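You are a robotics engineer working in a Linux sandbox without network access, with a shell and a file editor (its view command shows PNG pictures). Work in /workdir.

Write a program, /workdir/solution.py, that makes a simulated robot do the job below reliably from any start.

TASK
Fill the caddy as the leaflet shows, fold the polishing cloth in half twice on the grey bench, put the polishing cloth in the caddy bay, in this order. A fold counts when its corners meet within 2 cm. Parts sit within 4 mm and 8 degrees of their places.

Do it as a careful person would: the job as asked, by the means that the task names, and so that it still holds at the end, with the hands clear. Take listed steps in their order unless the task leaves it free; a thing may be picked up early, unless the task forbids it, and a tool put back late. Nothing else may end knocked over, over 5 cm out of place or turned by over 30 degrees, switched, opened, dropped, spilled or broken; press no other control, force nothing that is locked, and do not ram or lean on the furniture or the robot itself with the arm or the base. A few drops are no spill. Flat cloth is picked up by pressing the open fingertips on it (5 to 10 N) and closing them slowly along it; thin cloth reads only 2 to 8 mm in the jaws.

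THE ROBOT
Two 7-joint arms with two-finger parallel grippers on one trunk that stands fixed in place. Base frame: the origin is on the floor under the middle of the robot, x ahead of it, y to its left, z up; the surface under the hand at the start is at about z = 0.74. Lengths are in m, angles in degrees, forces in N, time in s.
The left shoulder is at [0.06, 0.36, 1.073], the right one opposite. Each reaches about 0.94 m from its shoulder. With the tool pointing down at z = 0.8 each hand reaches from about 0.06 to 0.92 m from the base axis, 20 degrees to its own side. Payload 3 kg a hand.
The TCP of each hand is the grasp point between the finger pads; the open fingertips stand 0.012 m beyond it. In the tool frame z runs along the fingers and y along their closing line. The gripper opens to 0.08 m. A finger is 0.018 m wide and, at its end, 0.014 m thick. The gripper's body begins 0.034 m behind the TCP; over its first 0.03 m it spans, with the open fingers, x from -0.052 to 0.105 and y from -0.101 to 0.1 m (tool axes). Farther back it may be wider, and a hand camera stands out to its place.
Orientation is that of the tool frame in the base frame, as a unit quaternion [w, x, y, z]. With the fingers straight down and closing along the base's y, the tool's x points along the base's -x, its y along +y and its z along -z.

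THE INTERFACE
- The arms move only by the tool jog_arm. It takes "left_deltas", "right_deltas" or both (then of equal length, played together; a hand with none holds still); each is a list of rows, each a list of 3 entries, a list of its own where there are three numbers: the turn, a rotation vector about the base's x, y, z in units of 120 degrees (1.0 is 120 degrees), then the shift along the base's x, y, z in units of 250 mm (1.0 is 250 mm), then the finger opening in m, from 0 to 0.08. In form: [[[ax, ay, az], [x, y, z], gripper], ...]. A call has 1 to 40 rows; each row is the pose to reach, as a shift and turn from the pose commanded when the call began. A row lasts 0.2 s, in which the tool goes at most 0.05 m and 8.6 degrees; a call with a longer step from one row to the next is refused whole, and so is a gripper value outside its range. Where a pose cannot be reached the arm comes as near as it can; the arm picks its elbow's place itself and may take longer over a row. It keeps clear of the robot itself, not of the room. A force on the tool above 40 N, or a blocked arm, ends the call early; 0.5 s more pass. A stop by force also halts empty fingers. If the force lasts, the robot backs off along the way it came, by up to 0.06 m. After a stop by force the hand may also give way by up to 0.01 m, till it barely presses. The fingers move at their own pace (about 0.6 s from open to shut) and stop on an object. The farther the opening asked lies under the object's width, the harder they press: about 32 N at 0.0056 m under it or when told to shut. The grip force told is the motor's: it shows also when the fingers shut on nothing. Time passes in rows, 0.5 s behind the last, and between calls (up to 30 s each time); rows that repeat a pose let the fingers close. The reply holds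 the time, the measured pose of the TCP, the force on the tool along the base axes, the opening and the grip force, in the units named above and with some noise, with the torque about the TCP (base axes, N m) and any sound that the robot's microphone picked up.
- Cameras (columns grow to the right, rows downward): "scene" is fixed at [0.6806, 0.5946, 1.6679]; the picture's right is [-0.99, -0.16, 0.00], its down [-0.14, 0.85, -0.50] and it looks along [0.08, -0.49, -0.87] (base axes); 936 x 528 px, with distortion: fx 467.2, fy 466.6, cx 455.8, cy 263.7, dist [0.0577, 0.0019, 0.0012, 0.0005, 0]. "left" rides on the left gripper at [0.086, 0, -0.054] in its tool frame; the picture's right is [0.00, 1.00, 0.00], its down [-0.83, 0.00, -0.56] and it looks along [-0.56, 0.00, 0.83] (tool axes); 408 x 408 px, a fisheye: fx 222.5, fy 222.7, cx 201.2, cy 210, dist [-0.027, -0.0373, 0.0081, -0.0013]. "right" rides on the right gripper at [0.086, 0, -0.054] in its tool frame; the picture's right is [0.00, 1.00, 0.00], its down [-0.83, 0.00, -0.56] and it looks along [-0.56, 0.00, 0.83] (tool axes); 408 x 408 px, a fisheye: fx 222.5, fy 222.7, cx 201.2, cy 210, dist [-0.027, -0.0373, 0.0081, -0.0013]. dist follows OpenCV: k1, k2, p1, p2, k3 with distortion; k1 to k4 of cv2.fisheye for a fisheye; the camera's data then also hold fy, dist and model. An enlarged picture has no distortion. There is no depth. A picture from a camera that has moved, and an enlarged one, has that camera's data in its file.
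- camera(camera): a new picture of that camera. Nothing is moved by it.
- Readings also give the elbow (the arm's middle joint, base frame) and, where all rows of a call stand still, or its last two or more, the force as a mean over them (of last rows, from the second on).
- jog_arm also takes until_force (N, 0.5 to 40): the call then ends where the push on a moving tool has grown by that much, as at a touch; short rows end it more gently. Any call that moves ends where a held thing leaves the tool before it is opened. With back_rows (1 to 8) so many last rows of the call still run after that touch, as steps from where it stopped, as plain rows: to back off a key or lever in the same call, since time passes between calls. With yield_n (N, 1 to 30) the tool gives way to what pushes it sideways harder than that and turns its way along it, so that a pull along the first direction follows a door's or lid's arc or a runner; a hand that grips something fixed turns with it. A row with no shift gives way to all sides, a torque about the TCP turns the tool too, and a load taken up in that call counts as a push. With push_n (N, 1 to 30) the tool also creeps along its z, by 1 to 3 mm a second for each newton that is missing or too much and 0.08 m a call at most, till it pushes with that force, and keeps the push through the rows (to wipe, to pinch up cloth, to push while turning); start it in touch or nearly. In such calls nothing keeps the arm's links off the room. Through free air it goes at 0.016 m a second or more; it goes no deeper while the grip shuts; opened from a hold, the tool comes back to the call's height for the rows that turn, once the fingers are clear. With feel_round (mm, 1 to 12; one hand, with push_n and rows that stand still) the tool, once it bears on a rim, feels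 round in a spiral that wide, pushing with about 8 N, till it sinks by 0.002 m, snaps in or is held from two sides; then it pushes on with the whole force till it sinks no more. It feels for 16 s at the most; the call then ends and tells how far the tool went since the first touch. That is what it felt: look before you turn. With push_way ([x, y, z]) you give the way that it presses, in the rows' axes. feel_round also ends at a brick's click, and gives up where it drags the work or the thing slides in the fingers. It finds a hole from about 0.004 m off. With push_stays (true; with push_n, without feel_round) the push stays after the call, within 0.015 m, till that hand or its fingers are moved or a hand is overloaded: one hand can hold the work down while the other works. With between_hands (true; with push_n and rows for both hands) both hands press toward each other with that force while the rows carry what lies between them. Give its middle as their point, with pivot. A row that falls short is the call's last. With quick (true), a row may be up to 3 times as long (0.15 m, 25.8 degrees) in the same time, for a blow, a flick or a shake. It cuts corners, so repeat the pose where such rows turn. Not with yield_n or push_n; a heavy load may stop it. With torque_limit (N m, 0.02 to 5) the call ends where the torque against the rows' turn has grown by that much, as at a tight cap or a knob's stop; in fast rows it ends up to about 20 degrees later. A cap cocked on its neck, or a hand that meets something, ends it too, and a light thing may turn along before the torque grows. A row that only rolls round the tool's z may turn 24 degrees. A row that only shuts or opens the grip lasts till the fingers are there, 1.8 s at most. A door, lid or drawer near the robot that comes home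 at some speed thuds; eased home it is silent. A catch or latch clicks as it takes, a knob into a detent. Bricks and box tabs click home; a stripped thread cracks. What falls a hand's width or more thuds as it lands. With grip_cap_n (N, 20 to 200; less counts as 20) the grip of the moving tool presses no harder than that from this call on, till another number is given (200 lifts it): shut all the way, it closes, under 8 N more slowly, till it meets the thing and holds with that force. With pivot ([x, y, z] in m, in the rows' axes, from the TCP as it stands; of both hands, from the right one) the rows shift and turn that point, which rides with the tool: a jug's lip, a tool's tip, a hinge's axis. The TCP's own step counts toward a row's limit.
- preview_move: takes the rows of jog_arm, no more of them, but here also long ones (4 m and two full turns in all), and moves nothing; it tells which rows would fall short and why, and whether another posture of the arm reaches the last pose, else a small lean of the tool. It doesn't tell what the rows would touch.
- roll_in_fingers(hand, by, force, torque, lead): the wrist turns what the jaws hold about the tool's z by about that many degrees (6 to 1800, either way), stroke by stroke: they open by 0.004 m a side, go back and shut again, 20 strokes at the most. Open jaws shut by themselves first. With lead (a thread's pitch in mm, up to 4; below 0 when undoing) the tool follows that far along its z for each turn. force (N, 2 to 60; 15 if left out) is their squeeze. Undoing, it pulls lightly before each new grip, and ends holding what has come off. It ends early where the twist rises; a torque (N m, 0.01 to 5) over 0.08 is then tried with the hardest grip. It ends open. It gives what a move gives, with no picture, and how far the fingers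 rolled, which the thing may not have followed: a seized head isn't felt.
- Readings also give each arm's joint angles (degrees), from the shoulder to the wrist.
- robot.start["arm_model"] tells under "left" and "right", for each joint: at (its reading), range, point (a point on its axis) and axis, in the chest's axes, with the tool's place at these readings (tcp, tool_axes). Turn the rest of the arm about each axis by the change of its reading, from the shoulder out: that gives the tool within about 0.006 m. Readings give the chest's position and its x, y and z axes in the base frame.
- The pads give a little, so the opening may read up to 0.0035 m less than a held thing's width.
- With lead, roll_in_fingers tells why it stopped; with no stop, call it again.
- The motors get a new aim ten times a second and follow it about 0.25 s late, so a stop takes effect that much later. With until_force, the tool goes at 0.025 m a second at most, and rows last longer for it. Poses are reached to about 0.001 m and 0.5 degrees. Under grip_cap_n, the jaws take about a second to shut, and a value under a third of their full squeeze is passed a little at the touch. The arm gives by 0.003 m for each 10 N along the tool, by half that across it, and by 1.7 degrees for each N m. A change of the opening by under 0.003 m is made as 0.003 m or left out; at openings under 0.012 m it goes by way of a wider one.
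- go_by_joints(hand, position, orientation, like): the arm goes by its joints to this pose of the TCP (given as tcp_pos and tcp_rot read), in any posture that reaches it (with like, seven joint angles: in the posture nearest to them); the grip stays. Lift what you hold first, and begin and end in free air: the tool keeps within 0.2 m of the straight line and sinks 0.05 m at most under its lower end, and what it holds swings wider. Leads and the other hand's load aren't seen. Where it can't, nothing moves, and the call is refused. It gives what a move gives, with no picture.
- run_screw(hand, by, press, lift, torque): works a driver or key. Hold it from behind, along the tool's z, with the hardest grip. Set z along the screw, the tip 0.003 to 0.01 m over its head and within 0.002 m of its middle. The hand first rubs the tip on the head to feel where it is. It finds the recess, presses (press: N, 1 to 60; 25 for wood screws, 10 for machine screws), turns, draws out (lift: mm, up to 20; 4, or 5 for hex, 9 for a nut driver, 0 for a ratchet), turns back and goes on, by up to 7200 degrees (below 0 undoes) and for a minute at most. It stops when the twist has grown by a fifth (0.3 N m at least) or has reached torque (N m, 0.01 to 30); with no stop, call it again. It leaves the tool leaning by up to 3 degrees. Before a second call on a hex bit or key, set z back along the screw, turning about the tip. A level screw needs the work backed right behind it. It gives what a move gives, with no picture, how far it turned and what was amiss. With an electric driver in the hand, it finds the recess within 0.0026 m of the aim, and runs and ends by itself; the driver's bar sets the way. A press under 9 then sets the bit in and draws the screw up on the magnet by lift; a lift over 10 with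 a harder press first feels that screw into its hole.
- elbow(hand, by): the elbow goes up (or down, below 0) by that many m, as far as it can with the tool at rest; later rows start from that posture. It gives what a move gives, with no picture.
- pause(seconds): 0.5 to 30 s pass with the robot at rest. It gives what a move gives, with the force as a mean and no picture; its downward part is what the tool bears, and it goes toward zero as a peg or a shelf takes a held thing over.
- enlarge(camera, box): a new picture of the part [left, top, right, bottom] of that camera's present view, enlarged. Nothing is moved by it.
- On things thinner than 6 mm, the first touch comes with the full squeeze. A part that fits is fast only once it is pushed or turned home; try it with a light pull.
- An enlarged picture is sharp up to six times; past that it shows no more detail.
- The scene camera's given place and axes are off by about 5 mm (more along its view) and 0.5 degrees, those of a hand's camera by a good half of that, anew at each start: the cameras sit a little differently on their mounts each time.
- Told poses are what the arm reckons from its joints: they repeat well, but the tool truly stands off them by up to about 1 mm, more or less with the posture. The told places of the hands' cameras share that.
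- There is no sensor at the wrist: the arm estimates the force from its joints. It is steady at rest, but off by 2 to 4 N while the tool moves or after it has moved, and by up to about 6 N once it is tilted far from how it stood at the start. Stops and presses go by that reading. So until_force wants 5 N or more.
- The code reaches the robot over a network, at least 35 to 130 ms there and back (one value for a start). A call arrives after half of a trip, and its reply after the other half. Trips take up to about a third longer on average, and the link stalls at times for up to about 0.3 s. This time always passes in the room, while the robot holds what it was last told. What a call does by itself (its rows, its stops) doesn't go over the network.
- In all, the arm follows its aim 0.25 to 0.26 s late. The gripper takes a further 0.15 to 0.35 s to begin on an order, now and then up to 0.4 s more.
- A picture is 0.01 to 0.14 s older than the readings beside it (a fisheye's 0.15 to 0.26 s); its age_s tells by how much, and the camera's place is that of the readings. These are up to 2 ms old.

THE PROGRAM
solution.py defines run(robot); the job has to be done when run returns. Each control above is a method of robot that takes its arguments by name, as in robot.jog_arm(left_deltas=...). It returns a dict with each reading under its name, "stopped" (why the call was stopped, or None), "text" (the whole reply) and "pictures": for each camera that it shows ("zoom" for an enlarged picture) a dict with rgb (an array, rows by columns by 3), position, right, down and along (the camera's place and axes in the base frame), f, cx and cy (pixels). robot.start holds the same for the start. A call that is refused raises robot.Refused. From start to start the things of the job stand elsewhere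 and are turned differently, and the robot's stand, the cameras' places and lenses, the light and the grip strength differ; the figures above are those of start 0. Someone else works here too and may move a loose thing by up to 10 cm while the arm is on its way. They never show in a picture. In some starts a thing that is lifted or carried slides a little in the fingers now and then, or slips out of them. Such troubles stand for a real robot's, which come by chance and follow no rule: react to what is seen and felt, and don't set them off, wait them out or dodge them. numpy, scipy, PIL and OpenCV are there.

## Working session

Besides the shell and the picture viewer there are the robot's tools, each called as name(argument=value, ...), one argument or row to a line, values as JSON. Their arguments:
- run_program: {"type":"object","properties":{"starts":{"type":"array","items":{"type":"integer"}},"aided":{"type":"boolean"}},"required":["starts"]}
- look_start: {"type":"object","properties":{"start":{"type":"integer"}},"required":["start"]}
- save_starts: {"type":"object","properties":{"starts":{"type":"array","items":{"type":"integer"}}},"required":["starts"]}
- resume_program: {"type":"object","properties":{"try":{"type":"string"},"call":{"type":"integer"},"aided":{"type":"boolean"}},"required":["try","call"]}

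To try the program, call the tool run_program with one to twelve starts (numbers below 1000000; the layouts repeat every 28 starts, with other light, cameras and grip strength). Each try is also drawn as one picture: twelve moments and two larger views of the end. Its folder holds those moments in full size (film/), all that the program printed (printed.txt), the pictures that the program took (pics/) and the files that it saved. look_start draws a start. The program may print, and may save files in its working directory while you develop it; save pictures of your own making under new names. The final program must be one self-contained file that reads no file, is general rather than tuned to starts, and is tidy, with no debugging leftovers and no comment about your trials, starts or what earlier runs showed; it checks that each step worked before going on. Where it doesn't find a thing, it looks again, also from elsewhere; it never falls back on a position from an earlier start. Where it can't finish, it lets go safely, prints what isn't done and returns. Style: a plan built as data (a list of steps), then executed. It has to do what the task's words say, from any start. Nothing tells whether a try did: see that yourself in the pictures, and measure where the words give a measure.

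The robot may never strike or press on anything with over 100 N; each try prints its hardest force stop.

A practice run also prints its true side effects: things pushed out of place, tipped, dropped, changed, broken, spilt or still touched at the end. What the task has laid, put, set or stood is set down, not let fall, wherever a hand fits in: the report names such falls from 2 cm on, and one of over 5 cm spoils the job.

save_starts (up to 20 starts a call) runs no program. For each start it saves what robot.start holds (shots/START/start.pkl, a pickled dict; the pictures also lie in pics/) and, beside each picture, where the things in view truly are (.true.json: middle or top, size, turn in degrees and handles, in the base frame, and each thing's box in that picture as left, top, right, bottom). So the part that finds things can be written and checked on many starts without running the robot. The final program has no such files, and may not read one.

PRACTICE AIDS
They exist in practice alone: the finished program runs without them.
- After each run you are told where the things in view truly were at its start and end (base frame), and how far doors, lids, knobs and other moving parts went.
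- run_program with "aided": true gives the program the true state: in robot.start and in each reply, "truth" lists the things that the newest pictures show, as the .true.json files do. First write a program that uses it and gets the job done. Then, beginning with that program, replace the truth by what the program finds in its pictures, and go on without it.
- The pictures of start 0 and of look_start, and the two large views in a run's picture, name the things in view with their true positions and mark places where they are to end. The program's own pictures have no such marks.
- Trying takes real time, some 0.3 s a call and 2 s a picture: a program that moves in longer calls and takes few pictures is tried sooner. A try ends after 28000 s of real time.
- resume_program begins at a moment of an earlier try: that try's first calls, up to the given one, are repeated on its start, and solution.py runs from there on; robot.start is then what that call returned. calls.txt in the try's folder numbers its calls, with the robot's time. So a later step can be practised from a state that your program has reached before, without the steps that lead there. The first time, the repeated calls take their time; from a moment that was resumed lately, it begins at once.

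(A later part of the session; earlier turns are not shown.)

```bash
cd /workdir; sed -n 620,1230p solution.py
```

```text
        """The corner that the straight runs on both sides of this point of the outline make."""
        runs = [self.outline.take(index + sign * np.arange(6, 32), 0, mode="wrap") for sign in (1, -1)]
        edges = np.array([unit(np.polyfit(np.arange(len(run)), run, 1)[0]) for run in runs])
        middles = [run.mean(0) for run in runs]
        along = np.linalg.lstsq((edges * [[1], [-1]]).T, middles[1] - middles[0], rcond=None)[0]
        tip = middles[0] + along[0] * edges[0]
        angle = (angle_of(edges[1]) - angle_of(edges[0])) % 360
        crooked = max(np.std(run @ [-edge[1], edge[0]]) for run, edge in zip(runs, edges))
        blunt = length(self.outline - tip).min()
        relief = self.relief[length(self.view.xy - tip) < 0.04]
        flaw = length([(angle - 90) / 20, crooked / 0.001, blunt / 0.005, relief.max(initial=0) / 0.05])
        chords = (self.outline.take([index + 130, index - 130], 0, mode="wrap") - self.outline[index]) / 0.13
        return Corner(tip if blunt < 0.008 else self.outline[index], edges, chords, flaw)

    def corners(self):
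        """All sharp outward bends of the outline, those most like a true corner first."""
        ahead, behind = (np.roll(self.outline, shift, 0) - self.outline for shift in (-16, 16))
        bend = 180 - (angle_of(behind.T) - angle_of(ahead.T)) % 360
        tops = np.flatnonzero((bend > 45) & (bend == ndimage.maximum_filter1d(bend, 25, mode="wrap")))
        in_sight = self.view.sample(self.view.seen * 1.0, self.outline[tops]) > 0.5
        return sorted(map(self.corner, tops[in_sight]), key=lambda corner: corner.flaw)

    def facing(self, way):
        """The heading of the side of the cloth's box that is nearest to this one."""
        return way + (self.yaw - way + 45) % 90 - 45

    def quad(self, way=0.0):
        """The four outermost corners, seen along the way: near left, near right, far right, far left."""
        return [self.corner(np.argmax(self.outline @ heading(self.facing(way) + turn))) for turn in (135, 225, 315, 45)]

    def tips(self, way=0.0):
        return np.array([corner.tip for corner in self.quad(way)])

    def sides(self, way=0.0):
        """The lengths of the near, right, far and left side."""
        tips = self.tips(way)
        return length(tips - np.roll(tips, -1, 0))

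    @property
    def is_flat(self):
        excess = self.sides() - CLOTH_SIDE
        return (self.area > 0.95 * CLOTH_SIDE ** 2 and -0.014 < excess.min() and excess.max() < 0.022
                and max(corner.flaw for corner in self.quad()) < 2.5)

    @property
    def skew(self):
        """By how much the diagonal from the near left corner is the longer one."""
        tips = self.tips()
        return length(tips[0] - tips[2]) - length(tips[1] - tips[3])


def cloth_mask(view, front):
    """Where the cloth shows; its pale sheen counts too, except by the wooden rim."""
    mask = view.cloth | view.coloured(*CLOTH_HUE, 0.26) & (view.xy[..., 0] > front + 0.006)
    return ndimage.binary_closing(ndimage.binary_opening(mask & view.seen), iterations=2)


def find_cloth(picture, middle, front):
    view = Map(picture, middle, 0.32, BENCH + 0.002, 0.001)
    found = blobs(ndimage.binary_fill_holes(cloth_mask(view, front)))
    return Cloth(view, found[0]) if found and found[0].sum() > 2000 else None


def lies_as_before(picture, cloth, spot, span, front):
    """Whether the picture shows the cloth around this spot where it was seen earlier."""
    view = Map(picture, spot, span, cloth.view.z, 0.001)
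    changed = cloth_mask(view, front) != (cloth.view.sample(cloth.mask * 1.0, view.xy) > 0.5)
    return ndimage.binary_erosion(changed & view.seen & (view.xy[..., 0] > front), iterations=6).sum() < 60


# ---------------------------------------------------------------- the arms

class Rig:
    """The two arms and their cameras, driven by poses in the base frame."""

    def __init__(self, robot):
        self.robot, self.reading = robot, robot.start
        self.mount = {hand: np.zeros(6) for hand in HANDS}    # the shift and turn of each camera on its mount
        self.aim = {hand: Pose([0, 0, 0]) for hand in HANDS}
        self.aim = {hand: self.measured(hand) for hand in HANDS}

    def measured(self, hand):
        axes = Rotation.from_quat(np.roll(self.reading[hand + "_tcp_rot"], -1)).as_matrix()
        return Pose.from_axes(self.reading[hand + "_tcp_pos"], axes, self.aim[hand].yaw, self.aim[hand].grip)

    def width(self, hand):
        return self.reading[hand + "_grip_width"]

    def rows(self, paths, step, turn):
        """The paths cut into rows that are short enough, the hands in step."""
        rows, now = {hand: [] for hand in paths}, self.aim
        for leg in range(max(map(len, paths.values()))):
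            goal = {hand: path[min(leg, len(path) - 1)] for hand, path in paths.items()}
            count = 1 + int(max(max(length(goal[hand].p - now[hand].p) / step, now[hand].turn_to(goal[hand]) / turn)
                                for hand in paths))
            for hand in paths:
                rows[hand] += [now[hand].toward(goal[hand], (i + 1) / count) for i in range(count)]
            now = goal
        return rows

    def deltas(self, rows):
        """The rows as jog_arm takes them."""
        def row(start, pose):
            turn = Rotation.from_matrix(pose.axes @ start.axes.T).as_rotvec(degrees=True)
            return [(turn / 120).tolist(), ((pose.p - start.p) / 0.25).tolist(), pose.grip]
        return {hand + "_deltas": [row(self.aim[hand], pose) for pose in poses] for hand, poses in rows.items()}

    def travel(self, paths, step=0.04, turn=8.0, rest=0, **options):
        """Takes each hand through its poses, then stays for some rows; gives the reason if it was stopped early."""
        paths = {hand: path if isinstance(path, list) else [path] for hand, path in paths.items()}
        paths = {hand: path + path[-1:] * rest for hand, path in paths.items()}
        while all(paths.values()):
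            rows = self.rows(paths, step, turn)
            count = min(next((i for i, pose in enumerate(poses) if i == 40 or self.aim[hand].turn_to(pose) > 150),
                             len(poses)) for hand, poses in rows.items())
            self.reading = self.robot.jog_arm(**self.deltas({h: rows[h][:count] for h in rows}), **options)
            for hand in rows:
                self.aim[hand] = rows[hand][count - 1]
                there = self.measured(hand)
                astray = length(there.p - self.aim[hand].p) > 0.003 or there.turn_to(self.aim[hand]) > 2
                if self.reading["stopped"] or astray or "push_n" in options:
                    self.aim[hand] = there
            if self.reading["stopped"]:
                return self.reading["stopped"]
            paths = {hand: poses[count:] for hand, poses in rows.items()}
        return None

    def move(self, paths, **options):
        """Like travel, where a stop means that something went wrong."""
        stopped = self.travel(paths, **options)
        if stopped:
            raise Setback(stopped)

    def feel(self, hand, goal, force=6):
        """Goes slowly toward the goal; true if the hand or its load touched something on the way."""
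        stopped = self.travel({hand: goal}, step=0.005, until_force=force)
        if stopped and "as much as was asked" not in stopped:
            raise Setback(stopped)
        return bool(stopped)

    def swing(self, hand, pose, flipped=False):
        """Takes the hand to the pose by its joints: elbow up, or elbow out with the wrist flipped to point outward."""
        side, turn = SIDE[hand], azimuth(hand, pose.p)
        twist = side * (pose.yaw - turn)
        like = ([-side * turn - 28, 30, 25, 140, -132, 35, twist + 120] if flipped
                else [-side * turn, 20, 0, 110, 0, 50, twist])
        try:
            self.reading = self.robot.go_by_joints(hand=hand, position=pose.p.tolist(), like=like, orientation=np.roll(
                Rotation.from_matrix(pose.axes).as_quat(), 1).tolist())
        except self.robot.Refused:
            return False
        self.aim[hand] = pose.but(grip=self.aim[hand].grip)
        self.aim[hand] = self.measured(hand)
        return not self.reading["stopped"]

    def glide(self, poses, clear, rest):
        """Takes the hands to their poses by a way that keeps each TCP at the clear height or above it."""
        low = [hand for hand in poses if self.aim[hand].p[2] < clear - 0.005]
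        if low:
            self.move({hand: self.aim[hand].level(clear) for hand in low})
        high = {hand: within_reach(hand, pose.level(max(pose.p[2], clear))) for hand, pose in poses.items()}
        if "right" in poses:
            self.spare_wall(high["right"])
        for legs in range(1 + int(max(self.aim[hand].turn_to(high[hand]) for hand in poses) / 70), 0, -1):
            for hand in poses:
                self.untwist(hand)
            if legs > 1:
                self.move({hand: self.aim[hand].toward(high[hand], 1 / legs) for hand in poses})
        self.move({hand: [high[hand], pose] for hand, pose in poses.items()}, rest=rest)
        for hand in poses:
            self.tuck_elbow(hand)

    def untwist(self, hand):
        """Brings an arm that has rolled far from its elbow-up posture back to it."""
        _, _, upper_arm, _, forearm, *_ = self.reading[hand + "_joint angles"]
        if abs(forearm) > 100 or abs(upper_arm) > 40 and length((self.aim[hand].p - SHOULDER[hand])[:2]) > 0.45:
            self.swing(hand, self.aim[hand])

    def spare_wall(self, goal):
        """Takes the empty right hand outward by its joints where rows would swing its elbow against the side wall."""
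        now = self.aim["right"]
        if now.grip > 0 and self.reading["right_elbow"][1] < -0.37 and goal.p[1] < min(-0.15, now.p[1] - 0.05):
            now, goal = (pose.level(max(pose.p[2], CLEAR_HEIGHT + 0.06)) for pose in (now, goal))
            self.move({"right": now})
            self.swing("right", goal)

    def tuck_elbow(self, hand):
        """Raises an elbow that stands out to the side, where a wall may be."""
        if SIDE[hand] * self.reading[hand + "_elbow"][1] > max(0.385, SIDE[hand] * self.aim[hand].p[1] + 0.03):
            with suppress(self.robot.Refused):
                self.reading = self.robot.elbow(hand=hand, by=0.05)

    def park(self, *hands):
        poses = {hand: Pose([0.52, 0.33 * SIDE[hand], 1.0]) for hand in hands}
        away = {hand: pose for hand, pose in poses.items() if length(self.aim[hand].p - pose.p) > 0.01}
        if away:
            self.glide(away, CLEAR_HEIGHT, 0)

    def go(self, poses, clear=CLEAR_HEIGHT):
        """Like glide, once an empty hand that would be in the way is parked."""
        for idle in set(HANDS) - set(poses):
            way = np.linspace(self.aim[other_hand(idle)].p, poses[other_hand(idle)].p, 6)[1:]
            if self.aim[idle].grip > 0 and (SIDE[idle] * (self.aim[idle].p - way))[:, 1].min() < 0.3:
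                self.park(idle)
        self.glide(poses, clear, 2)

    def press(self, hands, force, rows):
        """Lets the hands sink until they bear on what lies under them with that force."""
        self.move({hand: self.aim[hand] for hand in hands}, rest=rows - 1, push_n=force)

    def grip(self, hand, opening, **options):
        self.travel({hand: self.aim[hand].but(grip=opening)}, **options)

    def look(self, hand, around=None):
        """A picture from the hand; enlarged so as to hold the given points, if any."""
        pose, lens = self.measured(hand), self.robot.start["pictures"][hand]
        if around is None:
            return Picture(self.robot.camera(camera=hand)["pictures"][hand], pose.axes, self.mount[hand])
        axes = CAMERA_AXES @ pose.axes.T
        place = dict(zip(("right", "down", "along"), axes), position=pose.p + pose.axes @ CAMERA_IN_TOOL)
        uv = Picture({**lens, **place}, pose.axes, self.mount[hand]).pixels(np.asarray(around))
        size = np.array(lens["rgb"].shape[1::-1])
        half = np.clip(np.ptp(uv, axis=0).max() / 2 + 6, 35, 155)
        middle = np.clip((uv.min(0) + uv.max(0)) / 2, half, size - half)
        box = [int(edge) for edge in (*(middle - half), *(middle + half))]
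        return Picture(self.robot.enlarge(camera=hand, box=box)["pictures"]["zoom"], pose.axes, self.mount[hand])


# ---------------------------------------------------------------- the bench

class Bench:
    """What is known of the work place, and the looks that find it out."""

    def __init__(self, rig):
        self.rig = rig
        self.front = None               # the x of the front edge
        self.caddy = None
        self.heap = np.empty((0, 2))    # the points that the crumpled cloth covers
        self.standing = {}              # where the loose parts were last seen
        self.seated = set()

    def point(self, depth, y, height=0.0):
        """The point that far behind the front edge and above the top."""
        return np.array([self.front + depth, y, BENCH + height])

    def look_at(self, hand, target, distance, yaw=0.0, pitch=0.0, zoom=None):
        """A picture of the target, enlarged to the given radius around it, if any."""
        pose = viewpoint(hand, target, distance, yaw, pitch, self.rig.aim[hand].grip)
        self.rig.go({hand: pose.level(max(pose.p[2], CLEAR_HEIGHT))})
        return self.rig.look(hand, None if zoom is None else ring(target, zoom))

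    def measure(self):
        """Finds the front edge, and from views of it how each hand camera sits on its mount."""
        self.rig.park("left")
        for x, y in ((0.45, -0.05), (0.38, -0.1), (0.55, -0.1), (0.62, -0.2)):
            self.rig.go({"right": Pose.pitched([x, y, 1.02], 0, -15)})
            self.front = find_front(self.rig.look("right"))
            if self.front:
                break
        else:
            raise Setback("the bench's front edge is not in sight")
        for hand in HANDS[::-1]:
            self.rig.mount[hand], pictures = np.zeros(6), []
            for depth, height, yaw, pitch in ((0.1, 0.3, 0, -15), (0.11, 0.135, 0, -20), (0.14, 0.135, 90, -10),
                                              (0.02, 0.135, 90, -10), (0.03, 0.135, 175, 0)):
                place = self.point(depth, 0.03 * SIDE[hand], height)
                self.rig.go({hand: Pose.pitched(place, -SIDE[hand] * yaw, pitch)})
                pictures.append(self.rig.look(hand))
            self.rig.mount[hand], self.front = fit_mount(pictures, self.front)
            self.rig.park(hand)

    def find_caddy(self):
        """Looks where the caddy was last seen, then over the bench's left half."""
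        views = [(self.point(0.27, 0.33), 0.42, 0), (self.point(0.35, 0.33), 0.45, -30),
                 (self.point(0.2, 0.45), 0.42, 20), (self.point(0.25, 0.18), 0.42, -20)]
        if self.caddy:
            views.insert(0, (at(self.caddy.centre, BENCH), 0.4, 0))
        for target, distance, yaw in views:
< truncated lines 279-344 >
...dy

class Filler:
    """Brings the parts to their sockets; the right hand passes on what the left one cannot reach."""

    def __init__(self, rig, bench):
        self.rig, self.bench = rig, bench
        self.foot = np.zeros(3)    # of the held part, in the tool frame
        self.pitch = 0             # with which the hand holds that part upright
        self.caddy_drawn = False
        self.begun = set()         # the parts that the hands have set about
        self.tried = []            # where the fingers have failed to take a part

    def seat(self, part):
        """Stands the part up, passes it to the left hand and puts it in, as far as each is needed."""
        bench = self.bench
        if bench.caddy is None:
            bench.find_caddy()
        if part in self.begun and self.is_seated(part):
            return
        self.begun.add(part)
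        for _ in range(8):
            sighting = bench.find_part(part)
            hand = "left" if sighting.foot[1] > -0.12 else "right"
            if not sighting.upright or bench.caddy.outside(sighting.foot[:2]) < 0.02:
                sighting = bench.locate(hand, part, sighting)
            foot = sighting.foot
            if not sighting.upright:
                self.take_lying(hand, part, sighting)
            elif hand == "right" or not reaches("left", Pose(foot + 0.06 * UP, azimuth("left", foot))):
                self.pick(hand, part, foot)
                self.set_on_bench(hand, part)
            else:
                self.insert(part, foot)
                if self.is_seated(part):
                    return
        raise Setback(f"the {part.name} does not come to stand in its socket")

    def is_seated(self, part):
        """Whether the part shows in its socket; one that was not felt to go in has to show there from two sides."""
        bench = self.bench
        socket = bench.find_caddy().socket(part)
        needed, limit = (1, 0.008) if part in bench.seated else (2, 0.0045)
        bench.seated.discard(part)
        for turn in (0, -50, 30)[:4 - needed]:
            picture = bench.look_at("left", at(socket, CADDY_TOP + 0.02), 0.22, azimuth("left", socket) + turn, 12)
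            seen = find_again(picture, part, Sighting(at(socket, CADDY_FLOOR), UP, CADDY_TOP - CADDY_FLOOR))
            needed -= bool(seen and length(seen.foot[:2] - socket) < limit)
            if not needed:
                bench.seated.add(part)
                bench.standing.pop(part, None)
                return True
        return False

    def grasp(self, hand, part, foot, pitch=None):
        """The yaw and pitch that hold the part upright on that spot, with the hand clear of the other parts."""
        points, options = [foot + UP * (part.grip_height + rise) for rise in (0, 0.11)], []
        for turn in range(-180, 101, 10):
            yaw = azimuth(hand, foot) + SIDE[hand] * turn
            lean = least_pitch(hand, points, yaw) if pitch is None else pitch
            if lean is not None and all(reaches(hand, Pose.pitched(p, yaw, lean)) for p in points):
                gap = self.bench.gap(Pose.pitched(points[0], yaw, lean).underside, part)
                options.append((abs(lean) + abs(turn) / 5 + 10 * (abs(turn) > 60) - 1500 * gap, yaw, lean))
        if not options:
            raise Setback(f"the {hand} hand cannot hold the {part.name} there")
        return min(options)[1:]

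    def pick(self, hand, part, foot, pitch=None):
        """Takes the standing part from above, looking again on the way."""
        rig = self.rig
        yaw, self.pitch = self.grasp(hand, part, foot, pitch)
        pose = Pose.pitched(foot + UP * part.grip_height, yaw, self.pitch, 2 * part.radius + 0.036)
        rig.go({hand: pose.up(0.075)})
        sighting = find_again(rig.look(hand), part, Sighting(foot, UP))
        if not sighting or length(sighting.foot - foot) > 0.02:
            raise Setback(f"the {part.name} is no longer where it was")
        pose = pose.shifted(sighting.foot - foot)
        rig.move({hand: pose.up(part.height - part.grip_height + 0.02)})
        self.take(hand, part, pose, sighting.foot)

    def take(self, hand, part, pose, foot):
        """Lowers the hand to the pose and grips; notes where the foot is in the tool."""
        rig = self.rig
        self.tried.append(pose.p)
        if rig.feel(hand, pose, 8) and rig.aim[hand].p[2] > pose.p[2] + 0.005:
            raise Setback(f"the fingers met something above the {part.name}")
        rig.grip(hand, 0, grip_cap_n=40)
        if abs(rig.width(hand) - 2 * part.radius) > 0.005:
            rig.grip(hand, pose.grip)
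            raise Setback(f"the fingers missed the {part.name}")
        held = rig.measured(hand)
        self.foot = (foot - held.p) @ held.axes * [1, 0, 1]
        self.tried = []

    def holding_at(self, hand, part, place):
        """The pose that holds the part upright with its foot at the place."""
        pose = Pose.pitched(place, *self.grasp(hand, part, place, self.pitch), 0)
        return pose.shifted(-pose.axes @ self.foot)

    def foot_now(self, hand):
        held = self.rig.measured(hand)
        return held.p + held.axes @ self.foot

    def carry(self, hand, pose):
        """Takes the hand to the pose with the held part's foot above the other things."""
        self.rig.go({hand: pose}, clear=BENCH + 0.115 - (pose.axes @ self.foot)[2])

    def let_go(self, hand, part):
        self.rig.grip(hand, 2 * part.radius + 0.022)
        self.rig.move({hand: self.rig.aim[hand].level(CLEAR_HEIGHT)})

    def set_on_bench(self, hand, part):
        """Sets the held part down as it was taken, on a free spot that both hands reach."""
        bench = self.bench
        spots = [bench.point(depth, y) for depth in np.arange(0.08, 0.2, 0.03) for y in np.arange(-0.09, 0.1, 0.03)]
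        spot = max(spots, key=lambda p: min(bench.room_at(p[:2], part), 0.085) - 0.1 * length(p - bench.point(0.08, 0)))
        pose = self.holding_at(hand, part, spot)
        self.carry(hand, pose.up(0.025))
        if not self.rig.feel(hand, pose.up(-0.015)):
            raise Setback(f"the {part.name} did not come down on the bench")
        self.let_go(hand, part)
        bench.standing[part] = spot[:2]

    def failures_at(self, pose):
        return sum(length(pose.p - p) < 0.007 for p in self.tried)

    def take_lying(self, hand, part, sighting):
        """Stands the lying part up, with the camera toward its top; from a cramped place it is only moved clear."""
        bench = self.bench
        spot = sighting.point(0.045) + UP * max(0, 0.014 - part.radius)
        outward = azimuth(hand, spot)
        twist = SIDE[hand] * (wrist_yaw(hand, spot, angle_of(-sighting.axis)) - outward)
        yaw = outward + SIDE[hand] * np.clip(twist, -199, 109)
        pose = within_reach(hand, Pose(spot, yaw, grip=2 * part.radius + 0.024))
        room = min(bench.room_at(sighting.point(along)[:2], part) for along in (0, part.height / 2, part.height))
        if (room < 0.02 or bench.gap(pose.underside, part) < 0.005 or pose.underside[:, 2].min() < BENCH - 0.002
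                or self.failures_at(pose) or not reaches(hand, pose)):
            return self.move_clear(hand, part, sighting)
        self.rig.go({hand: pose.up(0.035)})
        self.take(hand, part, pose, sighting.foot)
        self.pitch = pose.lean @ heading(pose.yaw) - 90
        self.stand_by_edge(hand, part)

    def move_clear(self, hand, part, sighting):
        """Takes the lying part wherever the fingers have room, and lays it on a free spot."""
        options = []
        for along, flip, skew, pitch in product(np.arange(0.012, 0.063, 0.01), (0, 180), range(-40, 41, 20),
                                                (-40, -20, 0, 15)):
            spot, foot = (sighting.point(along) + UP * rise for rise in (0.005, -part.radius))
            yaw = wrist_yaw(hand, spot, angle_of(sighting.axis) + flip + skew)
            pose = within_reach(hand, Pose.pitched(spot, yaw, pitch, 2 * part.radius + 0.014 + abs(skew) / 1500))
            rise = max(0, foot[2] + 0.002 - pose.underside[:, 2].min())
            gap = min(self.bench.gap(pose.up(rise).but(grip=opening).underside, part)
                      for opening in (pose.grip, 2 * part.radius))
            if reaches(hand, pose) and rise < 0.005 and gap > 0.002:
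                awkward = (abs(skew) + length(pose.lean)) / 10 + 100 * abs(along - part.colour_middle)
                options.append((awkward - 2000 * min(gap, 0.006) + 10 * self.failures_at(pose), pose.up(rise), foot))
        if not options or len(self.tried) % 4 == 3:
            return self.roll_out(hand, part, sighting)
        _, pose, foot = min(options, key=lambda option: option[0])
        self.rig.go({hand: pose.up(0.035)})
        self.take(hand, part, pose, foot)
        self.pitch = pose.lean @ heading(pose.yaw)
        self.set_on_bench(hand, part)

    def roll_out(self, hand, part, sighting):
        """Presses the shut fingers on a part that lies along a wall, and rolls it away from there."""
        rig, bench = self.rig, self.bench
        middle, across = sighting.point(0.035), np.cross(UP, sighting.axis)
        room = [bench.gap(middle + np.outer(np.arange(0.008, 0.03, 0.002), way), part)
                - 0.001 * length(middle + way - SHOULDER[hand]) for way in (across, -across)]
        away = across * np.sign(room[0] - room[1])
        self.tried = []
        for lead, turn in product(np.arange(-0.008, 0.012, 0.001), (0, 180, 90, 270)):
            yaw = wrist_yaw(hand, middle, angle_of(sighting.axis) + turn)
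            pose = within_reach(hand, Pose(middle + lead * away + UP * (part.radius + 0.006), yaw, grip=0.002))
            overlap = ((middle - pose.underside[len(HAND_BODY):]) @ away).max()
            if reaches(hand, pose) and overlap > 0.003 and bench.gap(pose.underside, part) > 0.002:
                rig.go({hand: pose.up(0.024)})
                rig.feel(hand, pose.up(-0.002), 5)
                rig.press([hand], 5, 3)
                rig.move({hand: rig.aim[hand].shifted(2 * (overlap - 0.001) * away)}, step=0.003, push_n=5)
                return rig.move({hand: rig.aim[hand].up(0.02)}, step=0.01)
        raise Setback(f"the fingers have no room at the {part.name}")

    def stand_by_edge(self, hand, part):
        """Stands a part that is held from its side; the hand lies level for it, off the bench's front edge."""
        bench, rig = self.bench, self.rig
        spot = max((bench.point(0.04, y) for y in np.arange(-0.06, 0.07, 0.03)),
                   key=lambda p: min(bench.room_at(p[:2], part), 0.1) - 0.1 * abs(p[1]))
        pose = Pose.pitched(spot, -210 * SIDE[hand], self.pitch, 0)
        pose = pose.shifted(-pose.axes @ self.foot)
        over = Pose(at(spot, BENCH + 0.22), -180 * SIDE[hand], grip=0)
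        rig.go({hand: over}, clear=BENCH + 0.16)
        if not rig.swing(hand, pose.up(0.12), flipped=True):
            raise Setback(f"the hand cannot turn the {part.name} upright")
        rig.move({hand: pose.up(0.025)}, step=0.025)
        if not rig.feel(hand, pose.up(-0.02)):
            raise Setback(f"the {part.name} did not come down on the bench")
        rig.grip(hand, 0.07)
        back = rig.aim[hand].shifted(-0.045 * pose.axes[:, 2])
        rig.move({hand: [back, back.up(0.14)]}, step=0.025)
        rig.swing(hand, over)
        bench.standing[part] = spot[:2]

    def put_down(self, part):
        """Stands the part on the bench if a hand still holds it, and takes the hands away."""
        for hand in HANDS:
            if self.rig.aim[hand].grip == 0 and self.rig.width(hand) > part.radius:
                (self.set_on_bench if self.pitch > -55 else self.stand_by_edge)(hand, part)
        self.rig.park(*HANDS)

    def draw_caddy(self, socket):
        """Takes the caddy by a wall and slides it a little nearer."""
        rig, caddy = self.rig, self.bench.find_caddy()
        walls = [(caddy.point(along, across), caddy.yaw + turn + flip) for flip in (0, 180)
                 for along, across, turn in ((-0.098, -0.05, 90), (0.098, -0.05, 90), (0, -0.126, 0))]
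        poses = [Pose(at(xy, CADDY_FLOOR + 0.017), wrist_yaw("left", xy, yaw), grip=0.034) for xy, yaw in walls]
        pose = min(poses, key=lambda p: length(p.p - SHOULDER["left"]) + (not reaches("left", p)))
        rig.go({"left": within_reach("left", pose.up(0.035))})
        if rig.feel("left", within_reach("left", pose), 8):
            raise Setback("the fingers met something above the caddy's wall")
        rig.grip("left", 0, grip_cap_n=30)
        self.caddy_drawn = rig.width("left") > 0.0007
        if self.caddy_drawn:
            rig.travel({"left": rig.aim["left"].shifted(at(-0.04 * heading(azimuth("left", socket)), 0))}, step=0.008)
        rig.grip("left", 0.02)
        self.bench.find_caddy()

    def insert(self, part, foot):
        """The left hand lines the part's foot up with the socket by sight and lowers it in."""
        bench, rig = self.bench, self.rig
        socket = bench.find_caddy().socket(part)
        if not self.caddy_drawn and not reaches("left", Pose.pitched(at(socket, 0.8), azimuth("left", socket), 22)):
            self.draw_caddy(socket)
            socket = bench.caddy.socket(part)
        self.pick("left", part, foot, self.grasp("left", part, at(socket, CADDY_FLOOR))[1])
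        for nudge in [np.zeros(2)] * 3 + list(0.0015 * heading(np.arange(0, 360, 60))):
            above = self.holding_at("left", part, at(socket, CADDY_FLOOR)).up(0.06)
            if length(above.p - rig.aim["left"].p) > 0.01:
                self.carry("left", above)
            foot = self.foot_now("left")
            picture = rig.look("left", np.vstack([ring(foot, 0.035), ring(at(socket, CADDY_TOP), 0.03)]))
            seen = find_socket(picture, part, socket)
            if seen is None:
                self.carry("left", above.up(0.08))
                socket = bench.find_caddy().socket(part)
                continue
            socket, foot, held = seen, find_foot(picture, part, foot), rig.measured("left")
            if foot is not None:
                self.foot = (foot - held.p) @ held.axes
            if self.lower_into(at(socket + nudge, CADDY_TOP)):
                self.let_go("left", part)
                bench.seated.add(part)
                return
        raise Setback(f"the {part.name} does not go into its socket")

    def lower_into(self, mouth):
        """Lowers the foot through the mouth; where it meets the rim instead, learns its height and lifts it again."""
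        rig = self.rig
        for _ in range(3):
            miss = mouth + UP * 0.018 - self.foot_now("left")
            if length(miss[:2]) > 0.0003 or abs(miss[2]) > 0.002:
                rig.move({"left": rig.aim["left"].shifted(miss)}, step=0.015, rest=2)
        rig.feel("left", rig.aim["left"].up(-0.046))
        depth = CADDY_TOP - self.foot_now("left")[2]
        if depth > 0.012:
            return True
```

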